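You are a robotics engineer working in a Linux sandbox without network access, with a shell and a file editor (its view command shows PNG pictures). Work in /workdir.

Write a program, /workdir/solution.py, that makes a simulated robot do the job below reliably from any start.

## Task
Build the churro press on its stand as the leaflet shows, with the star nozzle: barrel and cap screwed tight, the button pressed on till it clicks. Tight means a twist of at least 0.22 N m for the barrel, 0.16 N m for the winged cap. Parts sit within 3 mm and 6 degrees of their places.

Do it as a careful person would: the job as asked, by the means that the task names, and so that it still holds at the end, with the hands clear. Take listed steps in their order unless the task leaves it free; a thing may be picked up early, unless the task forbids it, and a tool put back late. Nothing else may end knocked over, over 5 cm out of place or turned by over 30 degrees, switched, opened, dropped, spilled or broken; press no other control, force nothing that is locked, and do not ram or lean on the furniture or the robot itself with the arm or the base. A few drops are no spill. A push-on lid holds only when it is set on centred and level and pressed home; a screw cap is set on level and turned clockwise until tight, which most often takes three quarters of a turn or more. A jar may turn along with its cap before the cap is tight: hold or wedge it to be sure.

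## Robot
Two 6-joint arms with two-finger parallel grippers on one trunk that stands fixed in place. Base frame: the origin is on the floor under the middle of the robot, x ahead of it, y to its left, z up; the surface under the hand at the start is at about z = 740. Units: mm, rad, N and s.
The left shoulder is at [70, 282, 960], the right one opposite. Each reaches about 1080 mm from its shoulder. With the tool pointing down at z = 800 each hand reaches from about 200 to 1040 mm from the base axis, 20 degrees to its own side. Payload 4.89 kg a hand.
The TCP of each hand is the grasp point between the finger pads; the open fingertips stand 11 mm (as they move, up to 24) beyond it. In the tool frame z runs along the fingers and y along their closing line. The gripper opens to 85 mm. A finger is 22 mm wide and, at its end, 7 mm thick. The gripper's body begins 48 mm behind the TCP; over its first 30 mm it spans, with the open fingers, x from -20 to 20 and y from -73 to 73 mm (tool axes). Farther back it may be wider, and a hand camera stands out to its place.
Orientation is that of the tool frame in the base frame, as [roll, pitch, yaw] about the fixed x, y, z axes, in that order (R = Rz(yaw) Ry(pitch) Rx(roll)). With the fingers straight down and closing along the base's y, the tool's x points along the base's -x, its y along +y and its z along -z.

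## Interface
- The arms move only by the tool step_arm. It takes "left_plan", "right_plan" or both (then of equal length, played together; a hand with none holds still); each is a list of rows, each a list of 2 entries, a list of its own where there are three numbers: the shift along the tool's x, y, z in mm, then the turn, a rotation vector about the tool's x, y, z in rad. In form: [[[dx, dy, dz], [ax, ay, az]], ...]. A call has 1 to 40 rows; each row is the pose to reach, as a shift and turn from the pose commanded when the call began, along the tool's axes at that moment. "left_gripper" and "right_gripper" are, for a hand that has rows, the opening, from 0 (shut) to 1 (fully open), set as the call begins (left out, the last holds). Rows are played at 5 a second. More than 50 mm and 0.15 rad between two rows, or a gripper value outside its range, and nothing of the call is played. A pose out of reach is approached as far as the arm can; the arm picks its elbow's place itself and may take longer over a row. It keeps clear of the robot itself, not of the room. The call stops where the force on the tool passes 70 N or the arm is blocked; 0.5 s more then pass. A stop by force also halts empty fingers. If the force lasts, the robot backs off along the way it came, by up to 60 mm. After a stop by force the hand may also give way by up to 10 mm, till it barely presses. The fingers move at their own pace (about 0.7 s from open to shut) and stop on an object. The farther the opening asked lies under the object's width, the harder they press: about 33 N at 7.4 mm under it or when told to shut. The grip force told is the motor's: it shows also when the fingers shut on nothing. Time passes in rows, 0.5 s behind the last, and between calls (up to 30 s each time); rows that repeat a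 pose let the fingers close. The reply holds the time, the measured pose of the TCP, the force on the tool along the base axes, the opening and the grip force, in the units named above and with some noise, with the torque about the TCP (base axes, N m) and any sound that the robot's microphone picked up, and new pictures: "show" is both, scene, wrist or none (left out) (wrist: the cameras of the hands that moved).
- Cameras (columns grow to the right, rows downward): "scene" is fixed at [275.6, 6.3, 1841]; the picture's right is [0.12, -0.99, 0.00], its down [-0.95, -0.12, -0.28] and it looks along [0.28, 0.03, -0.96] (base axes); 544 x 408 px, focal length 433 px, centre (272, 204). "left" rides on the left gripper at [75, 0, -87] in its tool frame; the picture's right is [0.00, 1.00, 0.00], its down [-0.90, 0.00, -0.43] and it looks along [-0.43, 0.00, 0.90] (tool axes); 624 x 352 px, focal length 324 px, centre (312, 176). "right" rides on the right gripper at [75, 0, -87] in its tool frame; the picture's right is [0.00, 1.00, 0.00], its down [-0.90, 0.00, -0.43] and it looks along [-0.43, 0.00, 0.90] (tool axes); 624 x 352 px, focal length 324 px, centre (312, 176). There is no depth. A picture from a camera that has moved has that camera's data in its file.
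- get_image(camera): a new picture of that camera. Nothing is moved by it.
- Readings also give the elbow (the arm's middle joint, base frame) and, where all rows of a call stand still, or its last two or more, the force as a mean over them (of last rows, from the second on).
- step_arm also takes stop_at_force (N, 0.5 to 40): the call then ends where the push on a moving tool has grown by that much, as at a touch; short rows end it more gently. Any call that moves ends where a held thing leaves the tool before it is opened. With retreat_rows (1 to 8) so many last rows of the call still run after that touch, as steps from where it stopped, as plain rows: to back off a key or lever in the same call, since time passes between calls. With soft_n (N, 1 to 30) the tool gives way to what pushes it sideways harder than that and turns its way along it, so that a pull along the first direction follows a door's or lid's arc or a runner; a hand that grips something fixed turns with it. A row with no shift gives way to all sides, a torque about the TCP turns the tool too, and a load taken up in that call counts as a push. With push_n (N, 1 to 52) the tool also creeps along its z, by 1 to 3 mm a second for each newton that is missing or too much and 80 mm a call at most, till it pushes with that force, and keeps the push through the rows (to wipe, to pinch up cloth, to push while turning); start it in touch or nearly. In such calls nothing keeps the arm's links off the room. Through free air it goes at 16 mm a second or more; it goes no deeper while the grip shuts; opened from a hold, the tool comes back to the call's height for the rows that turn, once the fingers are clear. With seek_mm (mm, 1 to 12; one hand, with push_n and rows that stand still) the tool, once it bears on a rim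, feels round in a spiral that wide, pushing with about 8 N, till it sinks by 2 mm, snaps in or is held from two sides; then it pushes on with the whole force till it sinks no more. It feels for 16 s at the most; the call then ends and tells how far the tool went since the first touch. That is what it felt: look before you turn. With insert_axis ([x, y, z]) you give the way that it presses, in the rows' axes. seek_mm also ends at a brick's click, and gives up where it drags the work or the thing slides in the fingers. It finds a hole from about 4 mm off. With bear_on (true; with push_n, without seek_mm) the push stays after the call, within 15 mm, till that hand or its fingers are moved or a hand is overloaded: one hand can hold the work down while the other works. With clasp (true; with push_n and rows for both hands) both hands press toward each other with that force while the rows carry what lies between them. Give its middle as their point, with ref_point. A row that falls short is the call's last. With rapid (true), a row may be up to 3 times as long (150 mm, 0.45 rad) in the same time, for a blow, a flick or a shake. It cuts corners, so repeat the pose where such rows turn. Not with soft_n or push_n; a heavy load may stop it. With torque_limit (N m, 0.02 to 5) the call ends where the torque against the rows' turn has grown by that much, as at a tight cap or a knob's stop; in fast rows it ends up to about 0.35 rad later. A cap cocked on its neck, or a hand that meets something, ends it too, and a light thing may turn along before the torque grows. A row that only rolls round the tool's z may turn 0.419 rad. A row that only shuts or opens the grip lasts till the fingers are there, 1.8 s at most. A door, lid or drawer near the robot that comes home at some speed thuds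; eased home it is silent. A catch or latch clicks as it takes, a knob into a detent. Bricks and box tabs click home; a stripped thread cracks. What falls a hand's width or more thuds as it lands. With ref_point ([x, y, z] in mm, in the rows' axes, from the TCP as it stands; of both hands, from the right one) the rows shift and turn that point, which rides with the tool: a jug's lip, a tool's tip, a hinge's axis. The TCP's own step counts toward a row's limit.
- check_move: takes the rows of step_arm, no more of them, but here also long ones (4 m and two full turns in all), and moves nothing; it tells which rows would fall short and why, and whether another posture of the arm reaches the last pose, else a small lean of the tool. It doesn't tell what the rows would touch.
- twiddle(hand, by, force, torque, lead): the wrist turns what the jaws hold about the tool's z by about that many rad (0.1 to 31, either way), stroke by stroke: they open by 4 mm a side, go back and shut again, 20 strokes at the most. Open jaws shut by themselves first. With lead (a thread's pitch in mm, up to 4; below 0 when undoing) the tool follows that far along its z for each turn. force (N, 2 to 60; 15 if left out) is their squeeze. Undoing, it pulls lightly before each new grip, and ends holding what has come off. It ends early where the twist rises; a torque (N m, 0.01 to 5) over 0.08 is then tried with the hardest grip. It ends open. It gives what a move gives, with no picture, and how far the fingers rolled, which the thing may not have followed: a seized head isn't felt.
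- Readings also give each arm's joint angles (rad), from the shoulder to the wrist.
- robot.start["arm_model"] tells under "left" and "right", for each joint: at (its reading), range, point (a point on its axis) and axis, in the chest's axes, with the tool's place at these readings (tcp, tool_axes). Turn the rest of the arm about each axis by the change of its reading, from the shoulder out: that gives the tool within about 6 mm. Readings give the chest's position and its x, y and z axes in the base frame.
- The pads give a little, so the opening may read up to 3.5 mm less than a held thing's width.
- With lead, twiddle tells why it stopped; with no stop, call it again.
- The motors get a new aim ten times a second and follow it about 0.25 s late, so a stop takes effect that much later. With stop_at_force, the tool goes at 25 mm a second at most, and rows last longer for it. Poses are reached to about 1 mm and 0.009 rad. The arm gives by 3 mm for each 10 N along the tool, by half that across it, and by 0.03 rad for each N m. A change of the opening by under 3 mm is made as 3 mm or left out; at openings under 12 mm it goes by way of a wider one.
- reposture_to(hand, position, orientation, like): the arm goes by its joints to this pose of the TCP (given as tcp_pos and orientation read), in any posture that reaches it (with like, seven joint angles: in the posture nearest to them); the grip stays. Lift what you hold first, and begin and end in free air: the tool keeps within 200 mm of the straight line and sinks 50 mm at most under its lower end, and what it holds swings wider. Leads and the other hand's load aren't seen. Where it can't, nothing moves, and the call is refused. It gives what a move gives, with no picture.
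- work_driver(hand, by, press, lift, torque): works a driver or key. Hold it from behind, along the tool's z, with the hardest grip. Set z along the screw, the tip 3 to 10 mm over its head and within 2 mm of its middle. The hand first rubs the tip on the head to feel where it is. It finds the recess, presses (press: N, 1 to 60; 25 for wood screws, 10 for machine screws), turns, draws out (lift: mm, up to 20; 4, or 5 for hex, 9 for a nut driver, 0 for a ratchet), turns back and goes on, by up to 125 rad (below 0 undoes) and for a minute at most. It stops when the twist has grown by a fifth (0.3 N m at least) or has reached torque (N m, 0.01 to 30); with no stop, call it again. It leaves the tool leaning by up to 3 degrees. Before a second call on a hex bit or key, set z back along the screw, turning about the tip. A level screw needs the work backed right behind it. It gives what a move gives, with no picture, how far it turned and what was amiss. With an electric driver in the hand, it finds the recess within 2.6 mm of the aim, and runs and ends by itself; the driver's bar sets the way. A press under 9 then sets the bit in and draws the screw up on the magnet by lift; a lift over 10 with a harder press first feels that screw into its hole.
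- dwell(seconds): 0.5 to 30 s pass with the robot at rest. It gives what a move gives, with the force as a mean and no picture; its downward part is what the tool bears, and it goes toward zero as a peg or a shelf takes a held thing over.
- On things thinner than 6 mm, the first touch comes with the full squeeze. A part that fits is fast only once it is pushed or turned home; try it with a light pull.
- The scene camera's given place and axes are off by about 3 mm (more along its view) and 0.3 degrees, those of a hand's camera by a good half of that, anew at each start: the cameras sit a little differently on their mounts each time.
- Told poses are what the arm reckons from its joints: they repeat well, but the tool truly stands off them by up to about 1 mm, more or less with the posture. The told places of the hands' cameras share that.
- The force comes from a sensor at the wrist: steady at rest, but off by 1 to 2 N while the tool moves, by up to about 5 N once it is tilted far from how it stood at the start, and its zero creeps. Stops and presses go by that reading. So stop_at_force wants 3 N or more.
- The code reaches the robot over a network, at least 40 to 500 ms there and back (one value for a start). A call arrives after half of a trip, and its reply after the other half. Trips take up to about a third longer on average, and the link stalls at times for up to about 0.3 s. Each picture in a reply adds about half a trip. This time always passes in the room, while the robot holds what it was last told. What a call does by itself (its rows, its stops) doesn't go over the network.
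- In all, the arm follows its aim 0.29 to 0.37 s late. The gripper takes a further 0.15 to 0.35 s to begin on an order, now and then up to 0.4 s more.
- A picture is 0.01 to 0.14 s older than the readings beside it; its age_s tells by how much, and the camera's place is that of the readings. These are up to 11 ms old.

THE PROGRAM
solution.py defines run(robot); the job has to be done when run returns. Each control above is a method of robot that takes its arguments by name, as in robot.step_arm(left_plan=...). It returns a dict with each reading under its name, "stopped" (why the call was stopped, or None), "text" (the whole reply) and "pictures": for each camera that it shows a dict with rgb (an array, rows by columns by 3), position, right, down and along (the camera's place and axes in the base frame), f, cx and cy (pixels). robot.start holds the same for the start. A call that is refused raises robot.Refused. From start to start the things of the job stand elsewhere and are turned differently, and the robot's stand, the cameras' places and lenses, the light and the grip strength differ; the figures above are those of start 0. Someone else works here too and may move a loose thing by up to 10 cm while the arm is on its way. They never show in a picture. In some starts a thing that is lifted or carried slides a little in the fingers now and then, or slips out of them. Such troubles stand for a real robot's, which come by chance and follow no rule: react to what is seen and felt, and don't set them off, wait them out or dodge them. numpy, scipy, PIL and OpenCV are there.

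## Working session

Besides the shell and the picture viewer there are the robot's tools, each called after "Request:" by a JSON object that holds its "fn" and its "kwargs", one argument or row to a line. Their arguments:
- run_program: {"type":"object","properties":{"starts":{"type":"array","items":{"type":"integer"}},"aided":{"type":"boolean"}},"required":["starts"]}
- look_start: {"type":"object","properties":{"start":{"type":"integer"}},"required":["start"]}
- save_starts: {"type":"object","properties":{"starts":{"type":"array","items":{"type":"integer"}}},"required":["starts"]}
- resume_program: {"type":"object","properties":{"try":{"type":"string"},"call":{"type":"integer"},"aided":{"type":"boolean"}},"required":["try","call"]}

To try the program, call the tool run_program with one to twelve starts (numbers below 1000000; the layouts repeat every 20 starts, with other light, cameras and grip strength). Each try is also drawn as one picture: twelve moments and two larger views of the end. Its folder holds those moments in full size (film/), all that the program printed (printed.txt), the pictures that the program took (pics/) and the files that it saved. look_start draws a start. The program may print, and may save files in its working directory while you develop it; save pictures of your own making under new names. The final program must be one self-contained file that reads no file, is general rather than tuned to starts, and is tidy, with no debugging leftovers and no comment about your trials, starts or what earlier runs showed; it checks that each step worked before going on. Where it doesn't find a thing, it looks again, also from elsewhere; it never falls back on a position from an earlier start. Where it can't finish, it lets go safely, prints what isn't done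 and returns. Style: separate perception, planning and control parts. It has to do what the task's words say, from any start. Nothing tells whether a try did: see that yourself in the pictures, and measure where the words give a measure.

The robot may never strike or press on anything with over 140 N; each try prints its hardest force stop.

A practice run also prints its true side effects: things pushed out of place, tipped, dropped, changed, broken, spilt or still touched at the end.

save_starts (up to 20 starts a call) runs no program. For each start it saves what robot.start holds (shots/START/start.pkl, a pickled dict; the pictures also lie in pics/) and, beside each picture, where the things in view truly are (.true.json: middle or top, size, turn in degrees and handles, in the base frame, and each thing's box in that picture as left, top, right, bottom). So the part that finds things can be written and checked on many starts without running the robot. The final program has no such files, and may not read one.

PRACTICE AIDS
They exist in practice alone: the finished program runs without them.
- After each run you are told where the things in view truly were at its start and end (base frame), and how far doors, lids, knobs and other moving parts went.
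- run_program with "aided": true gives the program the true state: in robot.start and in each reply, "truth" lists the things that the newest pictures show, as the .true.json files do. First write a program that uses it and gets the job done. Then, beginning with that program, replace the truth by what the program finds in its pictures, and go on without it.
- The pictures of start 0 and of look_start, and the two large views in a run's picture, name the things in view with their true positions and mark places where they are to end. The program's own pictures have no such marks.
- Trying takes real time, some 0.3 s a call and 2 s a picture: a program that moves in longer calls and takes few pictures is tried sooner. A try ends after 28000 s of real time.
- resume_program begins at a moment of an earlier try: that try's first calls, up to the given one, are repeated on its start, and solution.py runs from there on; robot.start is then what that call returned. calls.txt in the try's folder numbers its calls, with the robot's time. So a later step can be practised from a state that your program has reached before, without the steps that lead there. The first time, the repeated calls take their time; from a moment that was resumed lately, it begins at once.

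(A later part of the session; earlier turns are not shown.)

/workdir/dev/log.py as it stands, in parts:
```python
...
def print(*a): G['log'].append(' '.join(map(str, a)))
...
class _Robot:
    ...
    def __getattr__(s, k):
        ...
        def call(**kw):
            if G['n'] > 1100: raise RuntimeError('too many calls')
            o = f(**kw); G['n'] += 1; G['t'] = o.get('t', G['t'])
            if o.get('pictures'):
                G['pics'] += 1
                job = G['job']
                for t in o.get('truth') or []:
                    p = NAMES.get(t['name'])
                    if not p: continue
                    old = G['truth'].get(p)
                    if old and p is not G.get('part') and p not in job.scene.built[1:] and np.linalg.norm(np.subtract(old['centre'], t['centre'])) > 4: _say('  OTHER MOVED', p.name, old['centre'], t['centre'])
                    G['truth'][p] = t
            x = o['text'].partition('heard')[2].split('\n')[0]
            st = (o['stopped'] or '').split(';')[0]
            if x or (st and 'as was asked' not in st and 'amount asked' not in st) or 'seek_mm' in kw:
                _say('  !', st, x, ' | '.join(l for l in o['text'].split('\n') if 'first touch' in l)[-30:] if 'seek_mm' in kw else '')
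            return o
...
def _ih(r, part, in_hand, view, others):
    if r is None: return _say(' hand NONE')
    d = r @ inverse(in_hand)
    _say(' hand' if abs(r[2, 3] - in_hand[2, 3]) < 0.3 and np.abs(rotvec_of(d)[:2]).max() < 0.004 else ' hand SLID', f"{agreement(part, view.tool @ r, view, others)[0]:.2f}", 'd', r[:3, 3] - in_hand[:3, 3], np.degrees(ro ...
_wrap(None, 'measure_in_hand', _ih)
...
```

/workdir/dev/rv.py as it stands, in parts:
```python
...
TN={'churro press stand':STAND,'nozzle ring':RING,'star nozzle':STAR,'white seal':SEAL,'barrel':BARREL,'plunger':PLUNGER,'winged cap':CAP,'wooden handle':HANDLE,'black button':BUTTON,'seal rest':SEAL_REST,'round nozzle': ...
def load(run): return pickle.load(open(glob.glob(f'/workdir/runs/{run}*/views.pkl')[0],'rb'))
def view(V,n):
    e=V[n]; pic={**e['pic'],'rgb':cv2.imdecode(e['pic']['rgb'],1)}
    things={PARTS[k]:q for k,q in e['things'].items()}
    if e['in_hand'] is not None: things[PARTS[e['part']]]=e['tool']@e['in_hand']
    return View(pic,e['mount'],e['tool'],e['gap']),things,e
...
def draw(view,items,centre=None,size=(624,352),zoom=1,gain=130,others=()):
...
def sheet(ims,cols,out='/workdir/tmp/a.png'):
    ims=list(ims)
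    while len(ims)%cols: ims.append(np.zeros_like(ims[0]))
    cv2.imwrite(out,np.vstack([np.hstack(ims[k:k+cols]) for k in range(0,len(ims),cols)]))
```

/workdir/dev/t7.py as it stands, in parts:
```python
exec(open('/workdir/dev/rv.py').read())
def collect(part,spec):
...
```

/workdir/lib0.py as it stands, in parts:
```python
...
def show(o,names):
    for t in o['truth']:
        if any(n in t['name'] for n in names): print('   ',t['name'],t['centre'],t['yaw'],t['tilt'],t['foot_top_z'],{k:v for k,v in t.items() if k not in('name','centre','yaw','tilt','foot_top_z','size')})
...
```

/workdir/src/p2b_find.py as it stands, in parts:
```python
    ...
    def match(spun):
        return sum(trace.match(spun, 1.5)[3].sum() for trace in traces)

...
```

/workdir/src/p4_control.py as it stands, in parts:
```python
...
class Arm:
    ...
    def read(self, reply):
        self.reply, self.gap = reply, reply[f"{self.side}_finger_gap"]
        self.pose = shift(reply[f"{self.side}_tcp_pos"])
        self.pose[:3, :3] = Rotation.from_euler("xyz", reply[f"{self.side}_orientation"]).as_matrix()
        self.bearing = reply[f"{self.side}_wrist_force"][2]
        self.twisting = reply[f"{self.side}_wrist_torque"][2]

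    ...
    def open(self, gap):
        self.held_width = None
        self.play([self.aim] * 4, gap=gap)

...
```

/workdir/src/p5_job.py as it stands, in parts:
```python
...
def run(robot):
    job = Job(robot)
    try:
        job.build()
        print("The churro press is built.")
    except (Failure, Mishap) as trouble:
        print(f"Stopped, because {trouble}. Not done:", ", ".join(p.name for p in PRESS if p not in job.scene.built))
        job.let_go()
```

Request:
{"fn": "run_program", "kwargs": {
  "starts": [1,2,3,4,5,6],
  "aided": true
}}

```text
start 1: the program ran to its end; ended at 1665 s after 623 calls; force stops 0; side effects: none; picture: runs/026_start1/film.png
truly, at the start (base frame, mm): churro press stand middle [507.0, 128.0, 753.0], turned 154.0 degrees; nozzle ring middle [693.0, -64.0, 754.0], turned 78.0 degrees; star nozzle middle [669.0, 109.0, 745.0], turned -66.0 degrees; white seal middle [602.0, 294.0, 754.0], turned -55.0 degrees; plunger middle [463.0, -238.0, 837.0], turned 65.0 degrees; wooden handle middle [533.0, -401.0, 748.0], turned -175.0 degrees; barrel middle [585.0, -213.0, 764.0], turned -64.0 degrees; winged cap middle [446.0, -43.0, 749.0], turned 101.0 degrees; black button middle [607.0, -7.0, 748.0], turned -83.0 degrees; round nozzle middle [670.0, 210.0, 745.0], turned -90.0 degrees; seal rest middle [602.0, 294.0, 746.0], turned -55.0 degrees; square nozzle middle [750.0, 255.0, 745.0], turned -90.0 degrees; leaflet middle [947.0, 365.0, 873.0], turned -79.0 degrees
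truly, at the end (base frame, mm): churro press stand middle [507.0, 128.0, 753.0], turned 154.0 degrees; nozzle ring middle [507.0, 129.0, 770.0], turned 94.0 degrees; star nozzle middle [507.0, 129.0, 765.0], turned -71.0 degrees; white seal middle [507.0, 130.0, 773.0], turned -84.0 degrees; plunger middle [463.0, -238.0, 837.0], turned 65.0 degrees; wooden handle middle [533.0, -401.0, 748.0], turned -175.0 degrees; barrel middle [585.0, -213.0, 764.0], turned -64.0 degrees; winged cap middle [446.0, -43.0, 749.0], turned 101.0 degrees; black button middle [607.0, -7.0, 748.0], turned -83.0 degrees
t doesn't lie still
barrel: it doesn't lie still
barrel: it doesn't lie still
barrel: it doesn't lie still
barrel: it doesn't lie still
barrel: it doesn't lie still
barrel: it doesn't lie still
barrel: it doesn't lie still
barrel: it doesn't lie still
Stopped, because the barrel couldn't be put in place. Not done: barrel, plunger, winged cap, wooden handle, bu
[623 p297 t1664] END built 4 cpu 185

start 2: the program ran to its end; ended at 2063 s after 622 calls; force stops 0; side effects: none; picture: runs/026_start2/film.png
truly, at the start (base frame, mm): churro press stand middle [491.0, 169.0, 753.0], turned -101.0 degrees; nozzle ring middle [727.0, 77.0, 754.0], turned 65.0 degrees; star nozzle middle [662.0, 215.0, 745.0], turned -18.0 degrees; white seal middle [588.0, 453.0, 754.0], turned -119.0 degrees; plunger middle [752.0, -66.0, 837.0], turned 3.0 degrees; wooden handle middle [584.0, -237.0, 748.0], turned -32.0 degrees; barrel middle [450.0, -74.0, 764.0], turned 121.0 degrees; winged cap middle [647.0, -50.0, 749.0], turned -49.0 degrees; black button middle [475.0, -222.0, 748.0], turned 176.0 degrees; round nozzle middle [670.0, 310.0, 745.0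], turned -90.0 degrees; seal rest middle [588.0, 453.0, 746.0], turned -119.0 degrees; square nozzle middle [750.0, 355.0, 745.0], turned -90.0 degrees; leaflet middle [950.0, 331.0, 873.0], turned -88.0 degrees
truly, at the end (base frame, mm): churro press stand middle [491.0, 169.0, 753.0], turned -101.0 degrees; nozzle ring middle [490.0, 170.0, 770.0], turned 79.0 degrees; star nozzle middle [490.0, 169.0, 765.0], turned -28.0 degrees; white seal middle [489.0, 171.0, 773.0], turned -160.0 degrees; plunger middle [752.0, -66.0, 837.0], turned 3.0 degrees; wooden handle middle [584.0, -237.0, 748.0], turned -32.0 degrees; barrel middle [450.0, -74.0, 764.0], turned 121.0 degrees; winged cap middle [647.0, -50.0, 749.0], turned -49.0 degrees; black button middle [475.0, -222.0, 748.0], turned 176.0 degrees; seal rest middle [588.0, 453.0, 746.0], turned -119.0 degrees
t doesn't lie still
barrel: it doesn't lie still
barrel: it doesn't lie still
barrel: it doesn't lie still
barrel: it doesn't lie still
barrel: it doesn't lie still
barrel: it doesn't lie still
barrel: it doesn't lie still
barrel: it doesn't lie still
Stopped, because the barrel couldn't be put in place. Not done: barrel, plunger, winged cap, wooden handle, bu
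[622 p296 t2062] END built 4 cpu 182

start 3: the program ran to its end; ended at 300 s after 113 calls; force stops 0; side effects: none; picture: runs/026_start3/film.png
truly, at the start (base frame, mm): churro press stand middle [700.0, 70.0, 753.0], turned -90.0 degrees; nozzle ring middle [804.0, 205.0, 754.0], turned -152.0 degrees; star nozzle middle [506.0, 114.0, 745.0], turned -64.0 degrees; white seal middle [518.0, 349.0, 754.0], turned -130.0 degrees; plunger middle [637.0, -199.0, 837.0], turned 65.0 degrees; wooden handle middle [854.0, -16.0, 748.0], turned 86.0 degrees; barrel middle [556.0, -45.0, 764.0], turned 67.0 degrees; winged cap middle [674.0, -91.0, 749.0], turned 87.0 degrees; black button middle [592.0, -340.0, 748.0], turned 134.0 degrees; seal rest middle [518.0, 349.0, 746.0], turned -130.0 degrees; round nozzle middle [720.0, 260.0, 745.0], turned -90.0 degrees; square nozzle middle [800.0, 305.0, 745.0], turned -90.0 degrees
truly, at the end (base frame, mm): churro press stand middle [700.0, 70.0, 753.0], turned -90.0 degrees; nozzle ring middle [700.0, 70.0, 770.0], turned -150.0 degrees; star nozzle middle [721.0, 85.0, 789.0], turned -61.0 degrees; white seal middle [518.0, 349.0, 754.0], turned -130.0 degrees; plunger middle [637.0, -199.0, 837.0], turned 65.0 degrees; wooden handle middle [854.0, -16.0, 748.0], turned 86.0 degrees; barrel middle [556.0, -45.0, 764.0], turned 67.0 degrees; winged cap middle [674.0, -91.0, 749.0], turned 87.0 degrees; black button middle [592.0, -340.0, 748.0], turned 134.0 degrees; seal rest middle [518.0, 349.0, 746.0], turned -130.0 degrees
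 take it
star nozzle: no way was found to take it
star nozzle: no way was found to take it
star nozzle: no way was found to take it
star nozzle: no way was found to take it
star nozzle: no way was found to take it
star nozzle: no way was found to take it
Stopped, because the star nozzle couldn't be put in place. Not done: star nozzle, seal, barrel, plunger, winge
[113 p46 t300] END built 2 cpu 96

start 4: the program ran to its end; ended at 1867 s after 640 calls; force stops 0; side effects: none; picture: runs/026_start4/film.png
truly, at the start (base frame, mm): churro press stand middle [834.0, 42.0, 753.0], turned -22.0 degrees; nozzle ring middle [543.0, 258.0, 754.0], turned -80.0 degrees; star nozzle middle [650.0, 232.0, 745.0], turned -80.0 degrees; white seal middle [680.0, 423.0, 754.0], turned -122.0 degrees; plunger middle [648.0, 129.0, 837.0], turned -106.0 degrees; wooden handle middle [726.0, -193.0, 748.0], turned -103.0 degrees; barrel middle [569.0, -195.0, 764.0], turned 105.0 degrees; winged cap middle [547.0, 25.0, 749.0], turned -21.0 degrees; black button middle [490.0, 164.0, 748.0], turned 112.0 degrees; round nozzle middle [670.0, 310.0, 745.0], turned -90.0 degrees; seal rest middle [680.0, 423.0, 746.0], turned -122.0 degrees; square nozzle middle [750.0, 355.0, 745.0], turned -90.0 degrees; leaflet middle [930.0, 418.0, 873.0], turned -82.0 degrees
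truly, at the end (base frame, mm): churro press stand middle [814.0, 62.0, 753.0], turned -22.0 degrees; nozzle ring middle [814.0, 62.0, 770.0], turned -82.0 degrees; star nozzle middle [814.0, 63.0, 765.0], turned -99.0 degrees; white seal middle [814.0, 64.0, 772.0], turned -164.0 degrees; plunger middle [648.0, 129.0, 837.0], turned -106.0 degrees; wooden handle middle [726.0, -193.0, 748.0], turned -103.0 degrees; barrel middle [569.0, -195.0, 764.0], turned 105.0 degrees; winged cap middle [547.0, 25.0, 749.0], turned -21.0 degrees; black button middle [490.0, 164.0, 748.0], turned 112.0 degrees
t doesn't lie still
barrel: it doesn't lie still
barrel: it doesn't lie still
barrel: it doesn't lie still
barrel: it doesn't lie still
barrel: it doesn't lie still
barrel: it doesn't lie still
barrel: it doesn't lie still
barrel: it doesn't lie still
Stopped, because the barrel couldn't be put in place. Not done: barrel, plunger, winged cap, wooden handle, bu
[640 p300 t1867] END built 4 cpu 182

start 5: the program ran to its end; ended at 2068 s after 865 calls; force stops 0; side effects: none; picture: runs/026_start5/film.png
truly, at the start (base frame, mm): churro press stand middle [650.0, 19.0, 753.0], turned -89.0 degrees; nozzle ring middle [581.0, 162.0, 754.0], turned 77.0 degrees; star nozzle middle [416.0, 122.0, 745.0], turned 123.0 degrees; white seal middle [617.0, 265.0, 754.0], turned -76.0 degrees; plunger middle [601.0, -144.0, 837.0], turned 142.0 degrees; wooden handle middle [436.0, -187.0, 748.0], turned -7.0 degrees; barrel middle [497.0, -79.0, 764.0], turned 124.0 degrees; winged cap middle [807.0, -73.0, 749.0], turned 47.0 degrees; black button middle [544.0, -250.0, 748.0], turned 47.0 degrees; round nozzle middle [720.0, 210.0, 745.0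], turned -90.0 degrees; seal rest middle [617.0, 265.0, 746.0], turned -76.0 degrees; square nozzle middle [800.0, 255.0, 745.0], turned -90.0 degrees; leaflet middle [1010.0, 257.0, 873.0], turned -93.0 degrees
truly, at the end (base frame, mm): churro press stand middle [650.0, 19.0, 753.0], turned -89.0 degrees; nozzle ring middle [649.0, 19.0, 770.0], turned 91.0 degrees; star nozzle middle [649.0, 19.0, 765.0], turned 121.0 degrees; white seal middle [649.0, 20.0, 772.0], turned -106.0 degrees; plunger middle [601.0, -144.0, 837.0], turned 142.0 degrees; wooden handle middle [436.0, -187.0, 748.0], turned -7.0 degrees; barrel middle [497.0, -79.0, 764.0], turned 124.0 degrees; winged cap middle [807.0, -73.0, 749.0], turned 47.0 degrees; black button middle [544.0, -250.0, 748.0], turned 47.0 degrees
t doesn't lie still
barrel: it doesn't lie still
barrel: it doesn't lie still
barrel: it doesn't lie still
barrel: it doesn't lie still
barrel: it doesn't lie still
barrel: it doesn't lie still
barrel: it doesn't lie still
barrel: it doesn't lie still
Stopped, because the barrel couldn't be put in place. Not done: barrel, plunger, winged cap, wooden handle, bu
[865 p297 t2068] END built 4 cpu 184

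start 6: the program ran to its end; ended at 1859 s after 621 calls; force stops 0; side effects: none; picture: runs/026_start6/film.png
truly, at the start (base frame, mm): churro press stand middle [725.0, 102.0, 753.0], turned -99.0 degrees; nozzle ring middle [590.0, 258.0, 754.0], turned -143.0 degrees; star nozzle middle [523.0, 379.0, 745.0], turned -95.0 degrees; white seal middle [627.0, 392.0, 754.0], turned -122.0 degrees; plunger middle [641.0, -25.0, 837.0], turned 132.0 degrees; wooden handle middle [878.0, -70.0, 748.0], turned 2.0 degrees; barrel middle [758.0, -267.0, 764.0], turned -22.0 degrees; winged cap middle [897.0, 48.0, 749.0], turned 9.0 degrees; black button middle [577.0, -6.0, 748.0], turned 115.0 degrees; seal rest middle [627.0, 392.0, 746.0], turned -122.0 degrees; round nozzle middle [720.0, 310.0, 745.0], turned -90.0 degrees; square nozzle middle [800.0, 355.0, 745.0], turned -90.0 degrees; leaflet middle [989.0, 431.0, 873.0], turned -92.0 degrees
truly, at the end (base frame, mm): churro press stand middle [725.0, 102.0, 753.0], turned -99.0 degrees; nozzle ring middle [726.0, 102.0, 770.0], turned -159.0 degrees; star nozzle middle [725.0, 102.0, 765.0], turned -113.0 degrees; white seal middle [725.0, 103.0, 772.0], turned -145.0 degrees; plunger middle [641.0, -25.0, 837.0], turned 132.0 degrees; wooden handle middle [878.0, -70.0, 748.0], turned 2.0 degrees; barrel middle [691.0, -244.0, 764.0], turned 68.0 degrees; winged cap middle [897.0, 48.0, 749.0], turned 9.0 degrees; black button middle [577.0, -6.0, 748.0], turned 115.0 degrees
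t doesn't lie still
barrel: it doesn't lie still
barrel: it doesn't lie still
barrel: it doesn't lie still
barrel: it doesn't lie still
barrel: it doesn't lie still
barrel: it doesn't lie still
barrel: it doesn't lie still
barrel: it doesn't lie still
Stopped, because the barrel couldn't be put in place. Not done: barrel, plunger, winged cap, wooden handle, bu
[621 p295 t1858] END built 4 cpu 177
```

```bash
cd /workdir; sed -n '/== barrel/,$p' runs/026_start1/log.txt | head -n 14 | cut -c1-150;  sed -n '/== barrel/,$p' runs/026_start6/log.txt | head -n 10 | cut -c1-150; echo; sed -n '/== star/,$p' runs/026_start3/log.txt | head -n 22 | cut -c1-150; cat > dev/st.py <<'E'
# st.py RUNGLOB : notable events
import sys,glob,re
for d in sorted(glob.glob(f'/workdir/runs/{sys.argv[1]}*'),key=lambda d:(d.split('/')[-1][:3],int(d.split('start')[-1]))):
    try: L=open(d+'/log.txt').read().split('\n')
    except FileNotFoundError: continue
    ev=[];part=''
    for l in L:
        m=re.match(r'\[(\d+) p(\d+) t(\d+)\] +(.*)',l)
        if m:
            p,b=m[2],m[4]
            if b.startswith('=='): part=b[3:].split()[-1]
            elif 'OTHER' in b: ev.append(f'{part}@p{p}:'+b[:70])
            elif b.startswith('hand SLID'):
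                v=re.findall(r'\[([^\]]*)\]',b); ev.append(f"{part}@p{p}:slid({','.join(v[0].split())};{','.join(v[1].split())})")
            elif b.startswith('hand NONE'): ev.append(f'{part}@p{p}:handNONE')
            elif b.startswith('push') and 'seek' in b: ev.append(f'{part}@p{p}:seek')
            elif b.startswith('find') and 'False' in b: ev.append(f'{part}@p{p}:notfound')
            elif b.startswith('seated') and 'False' in b: ev.append(f'{part}@p{p}:notseated')
            elif b.startswith('stock') and ('missing []' not in b or 'err' in b): ev.append(b[:110])
            elif b.startswith('!') and 'snap' not in b and 'first touch' not in b and 'sank' not in b: ev.append(f'{part}@p{p}:'+b[:90])
            elif b.startswith('END'): ev.append(f't{m[3]} {b}')
        elif l and not l.startswith('The churro'): ev.append(f'"{l[:80]}"')
    out=[]
    for e in ev:
        if not out or re.sub(r'@p\d+','',out[-1])!=re.sub(r'@p\d+','',e): out.append(e)
    print(d.split('/')[-1],' | '.join(out if len(out)<16 else out[:13]+['...']+out[-2:]))
E
python3 dev/st.py 026
```

```text
[80 p27 t174] == barrel
[80 p27 t174]  plan None 0.0s
[80 p27 t174]  plan ('right', False, 'lean45', array([ 585.5, -212.9,  744. ])) 0.5s
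[84 p28 t186]  find barrel True 0.46 err[-0.5  0.3 -0.5] tilt90/90 0.3s
[84 p28 t186]  plan None 0.0s
[84 p28 t186]  plan ('right', False, 'lean45', array([ 584.5, -212.7,  744. ])) 0.5s
[86 p29 t192]  find barrel False 0.41  0.0s
[88 p30 t197]  find barrel True 0.45 err[-0.6  0.  -0.5] tilt90/90 0.2s
[88 p30 t197]  plan None 0.0s
[88 p30 t197]  plan ('right', False, 'lean45', array([ 584.4, -213. ,  744. ])) 0.4s
[90 p31 t203]  find barrel False 0.19  0.0s
[92 p32 t209]  find barrel True 0.43 err[-0.3 -0.2 -0.5] tilt90/90 0.4s
[92 p32 t209]  plan None 0.0s
[92 p32 t209]  plan ('right', False, 'lean45', array([ 584.7, -213.2,  744. ])) 0.5s
[80 p26 t206] == barrel
[80 p26 t206]  plan None 0.0s
[80 p26 t206]  plan ('right', False, 'lean45', array([ 758.4, -267. ,  744. ])) 0.5s
[84 p27 t221]  find barrel True 0.34 err[-0.  -0.1 -0.3] tilt90/90 0.3s
[84 p27 t221]  plan None 0.0s
[84 p27 t221]  plan ('right', False, 'lean45', array([ 758. , -267.1,  744. ])) 0.4s
[86 p28 t228]  find barrel True 0.43 err[ 1.2 -1.1  0.1] tilt90/90 0.3s
[86 p28 t228]  plan None 0.0s
[86 p28 t228]  plan ('right', False, 'lean45', array([ 692.2, -245.1,  744. ])) 0.5s
[88 p29 t234]  find barrel False 0.39  0.0s

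[41 p14 t102] == star nozzle
[41 p14 t102]  plan ('left', True, 'lean0', array([699.7,  70.4, 786.4])) 0.1s
[44 p15 t110]  find star nozzle True 0.59 err[-1.4  0.4 -0. ] tilt0/0 0.1s
[44 p15 t110]  plan ('left', True, 'lean0', array([699.7,  70.4, 786.4])) 0.1s
[46 p16 t116]  find star nozzle True 0.54 err[-0.5 -0.   0. ] tilt0/0 0.1s
[49 p16 t122]  shut 44.8 22.8
[51 p17 t125]  hand 0.43 d [0.  0.1 0. ] [-0.   0.  -0.1] err[-0.3  0.4  0. ] tilt0/0
[53 p18 t130]  hand 0.42 d [ 0.  -0.1  0. ] [-0.   0.  -0.2] err[-0.1 -0.5  0. ] tilt0/0
[53 p18 t130]  base True 0.48 err[-0.4  0.2  0.3] tilt0/0 | e ring 0.58 [0.  0.1]
[54 p18 t132]   ! stopped in row 5 (left hand): the held thing left the tool  
star nozzle: it slipped out of the fingers
[57 p19 t140]  find star nozzle True 0.34 err[ 17.   -2.7 -28. ] tilt0/0 0.1s
[57 p19 t140]  plan None 0.1s
[57 p19 t140]  plan None 0.9s
[59 p20 t144]  find star nozzle True 0.36 err[ 13.9  -3.4 -28. ] tilt0/0 0.2s
[59 p20 t144]  plan None 0.1s
[59 p20 t144]  plan None 1.1s
star nozzle: no way was found to take it
[59 p20 t144]  plan None 0.1s
[59 p20 t144]  plan None 1.0s
[61 p21 t150]  find star nozzle True 0.35 err[ 13.8  -3.2 -28. ] tilt0/0 0.1s
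[61 p21 t150]  plan None 0.1s
026_start1 "seal: no way was found to take it" | barrel@p29:notfound | "barrel: it doesn't lie still" | barrel@p38:notfound | "barrel: it doesn't lie still" | barrel@p47:notfound | "barrel: it doesn't lie still" | barrel@p56:notfound | "barrel: it doesn't lie still" | barrel@p65:notfound | "barrel: it doesn't lie still" | barrel@p74:notfound | "barrel: it doesn't lie still" | ... | "Stopped, because the barrel couldn't be put in place. Not done: barrel, plunger," | t1664 END built 4 cpu 185 
026_start2 ring@p12:slid(0.4,-0.,4.5;0.1,0.5,0.2) | barrel@p28:notfound | "barrel: it doesn't lie still" | barrel@p37:notfound | "barrel: it doesn't lie still" | barrel@p46:notfound | "barrel: it doesn't lie still" | barrel@p55:notfound | "barrel: it doesn't lie still" | barrel@p64:notfound | "barrel: it doesn't lie still" | barrel@p73:notfound | "barrel: it doesn't lie still" | ... | "Stopped, because the barrel couldn't be put in place. Not done: barrel, plunger," | t2062 END built 4 cpu 182 
026_start3 nozzle@p18:! stopped in row 5 (left hand): the held thing left the tool   | "star nozzle: it slipped out of the fingers" | "star nozzle: no way was found to take it" | "Stopped, because the star nozzle couldn't be put in place. Not done: star nozzle" | t300 END built 2 cpu 96 
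026_start4 ring@p13:OTHER MOVED stand [814.0, 62.0, 769.0] [814.0, 62.0, 753.0] | ring@p16:slid(0.2,-0.,5.;-0.,0.1,0.) | barrel@p32:notfound | "barrel: it doesn't lie still" | barrel@p41:notfound | "barrel: it doesn't lie still" | barrel@p50:notfound | "barrel: it doesn't lie still" | barrel@p59:notfound | "barrel: it doesn't lie still" | barrel@p68:notfound | "barrel: it doesn't lie still" | barrel@p77:notfound | ... | "Stopped, because the barrel couldn't be put in place. Not done: barrel, plunger," | t1867 END built 4 cpu 182 
026_start5 "seal: no way was found to take it" | barrel@p29:notfound | "barrel: it doesn't lie still" | barrel@p38:notfound | "barrel: it doesn't lie still" | barrel@p47:notfound | "barrel: it doesn't lie still" | barrel@p56:notfound | "barrel: it doesn't lie still" | barrel@p65:notfound | "barrel: it doesn't lie still" | barrel@p74:notfound | "barrel: it doesn't lie still" | ... | "Stopped, because the barrel couldn't be put in place. Not done: barrel, plunger," | t2068 END built 4 cpu 184 
026_start6 barrel@p29:notfound | "barrel: it doesn't lie still" | barrel@p36:notfound | "barrel: it doesn't lie still" | barrel@p45:notfound | "barrel: it doesn't lie still" | barrel@p54:notfound | "barrel: it doesn't lie still" | barrel@p63:notfound | "barrel: it doesn't lie still" | barrel@p72:notfound | "barrel: it doesn't lie still" | barrel@p81:notfound | ... | "Stopped, because the barrel couldn't be put in place. Not done: barrel, plunger," | t1858 END built 4 cpu 177 
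```

```bash
cd /workdir && sed -i "s#glob.glob(f'/workdir/runs/{run}\*/views.pkl')#glob.glob(f'/workdir/runs/{run}/views.pkl')+glob.glob(f'/workdir/runs/{run}*/views.pkl')#; s#open(glob.glob(f'/workdir/runs/{run}/views.pkl')+glob.glob(f'/workdir/runs/{run}\*/views.pkl')\[0\]#open((glob.glob(f'/workdir/runs/{run}/views.pkl')+glob.glob(f'/workdir/runs/{run}*/views.pkl'))[0]#" dev/rv.py && grep -n "def load" dev/rv.py && cat > dev/show.py <<'E'
# show.py RUN:n RUN:n ... (a bare n keeps the run)
exec(open('/workdir/dev/rv.py').read())
ims=[]
for a in sys.argv[1:]:
    if ':' in a: run,a=a.split(':'); V=load(run)
    n=int(a); v,T,e=view(V,n); im=draw(v,list(T.items())); cv2.putText(im,f'{run} {n}',(5,345),0,.6,(0,255,255),2); ims.append(im)
sheet(ims,2 if len(ims)>1 else 1)
E
python3 dev/show.py 026_start1:29 026_start2:28 026_start4:32 026_start3:19; sed -n '/== seal/,/== barrel/p' runs/026_start1/log.txt | head -n 12 | cut -c1-150
```

```text
7:def load(run): return pickle.load(open((glob.glob(f'/workdir/runs/{run}/views.pkl')+glob.glob(f'/workdir/runs/{run}*/views.pkl'))[0],'rb'))
[59 p20 t135] == seal
[59 p20 t135]  plan ('left', True, 'lean0', array([506.6, 128.6, 788.1])) 0.0s
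[61 p21 t140]  find seal True 0.54 err[  5.5  -0.4 -11.4] tilt0/0 0.1s
[61 p21 t140]  plan None 0.1s
[61 p21 t140]  plan None 0.2s
[61 p21 t140]  plan None 0.2s
seal: no way was found to take it
[61 p21 t140]  plan None 0.1s
[61 p21 t140]  plan None 0.2s
[61 p21 t140]  plan None 0.2s
[63 p22 t144]  find seal True 0.49 err[-0.7  0.2  0.5] tilt0/0 0.3s
[63 p22 t144]  plan ('left', True, 'lean0', array([506.6, 128.6, 788.1])) 0.1s
```

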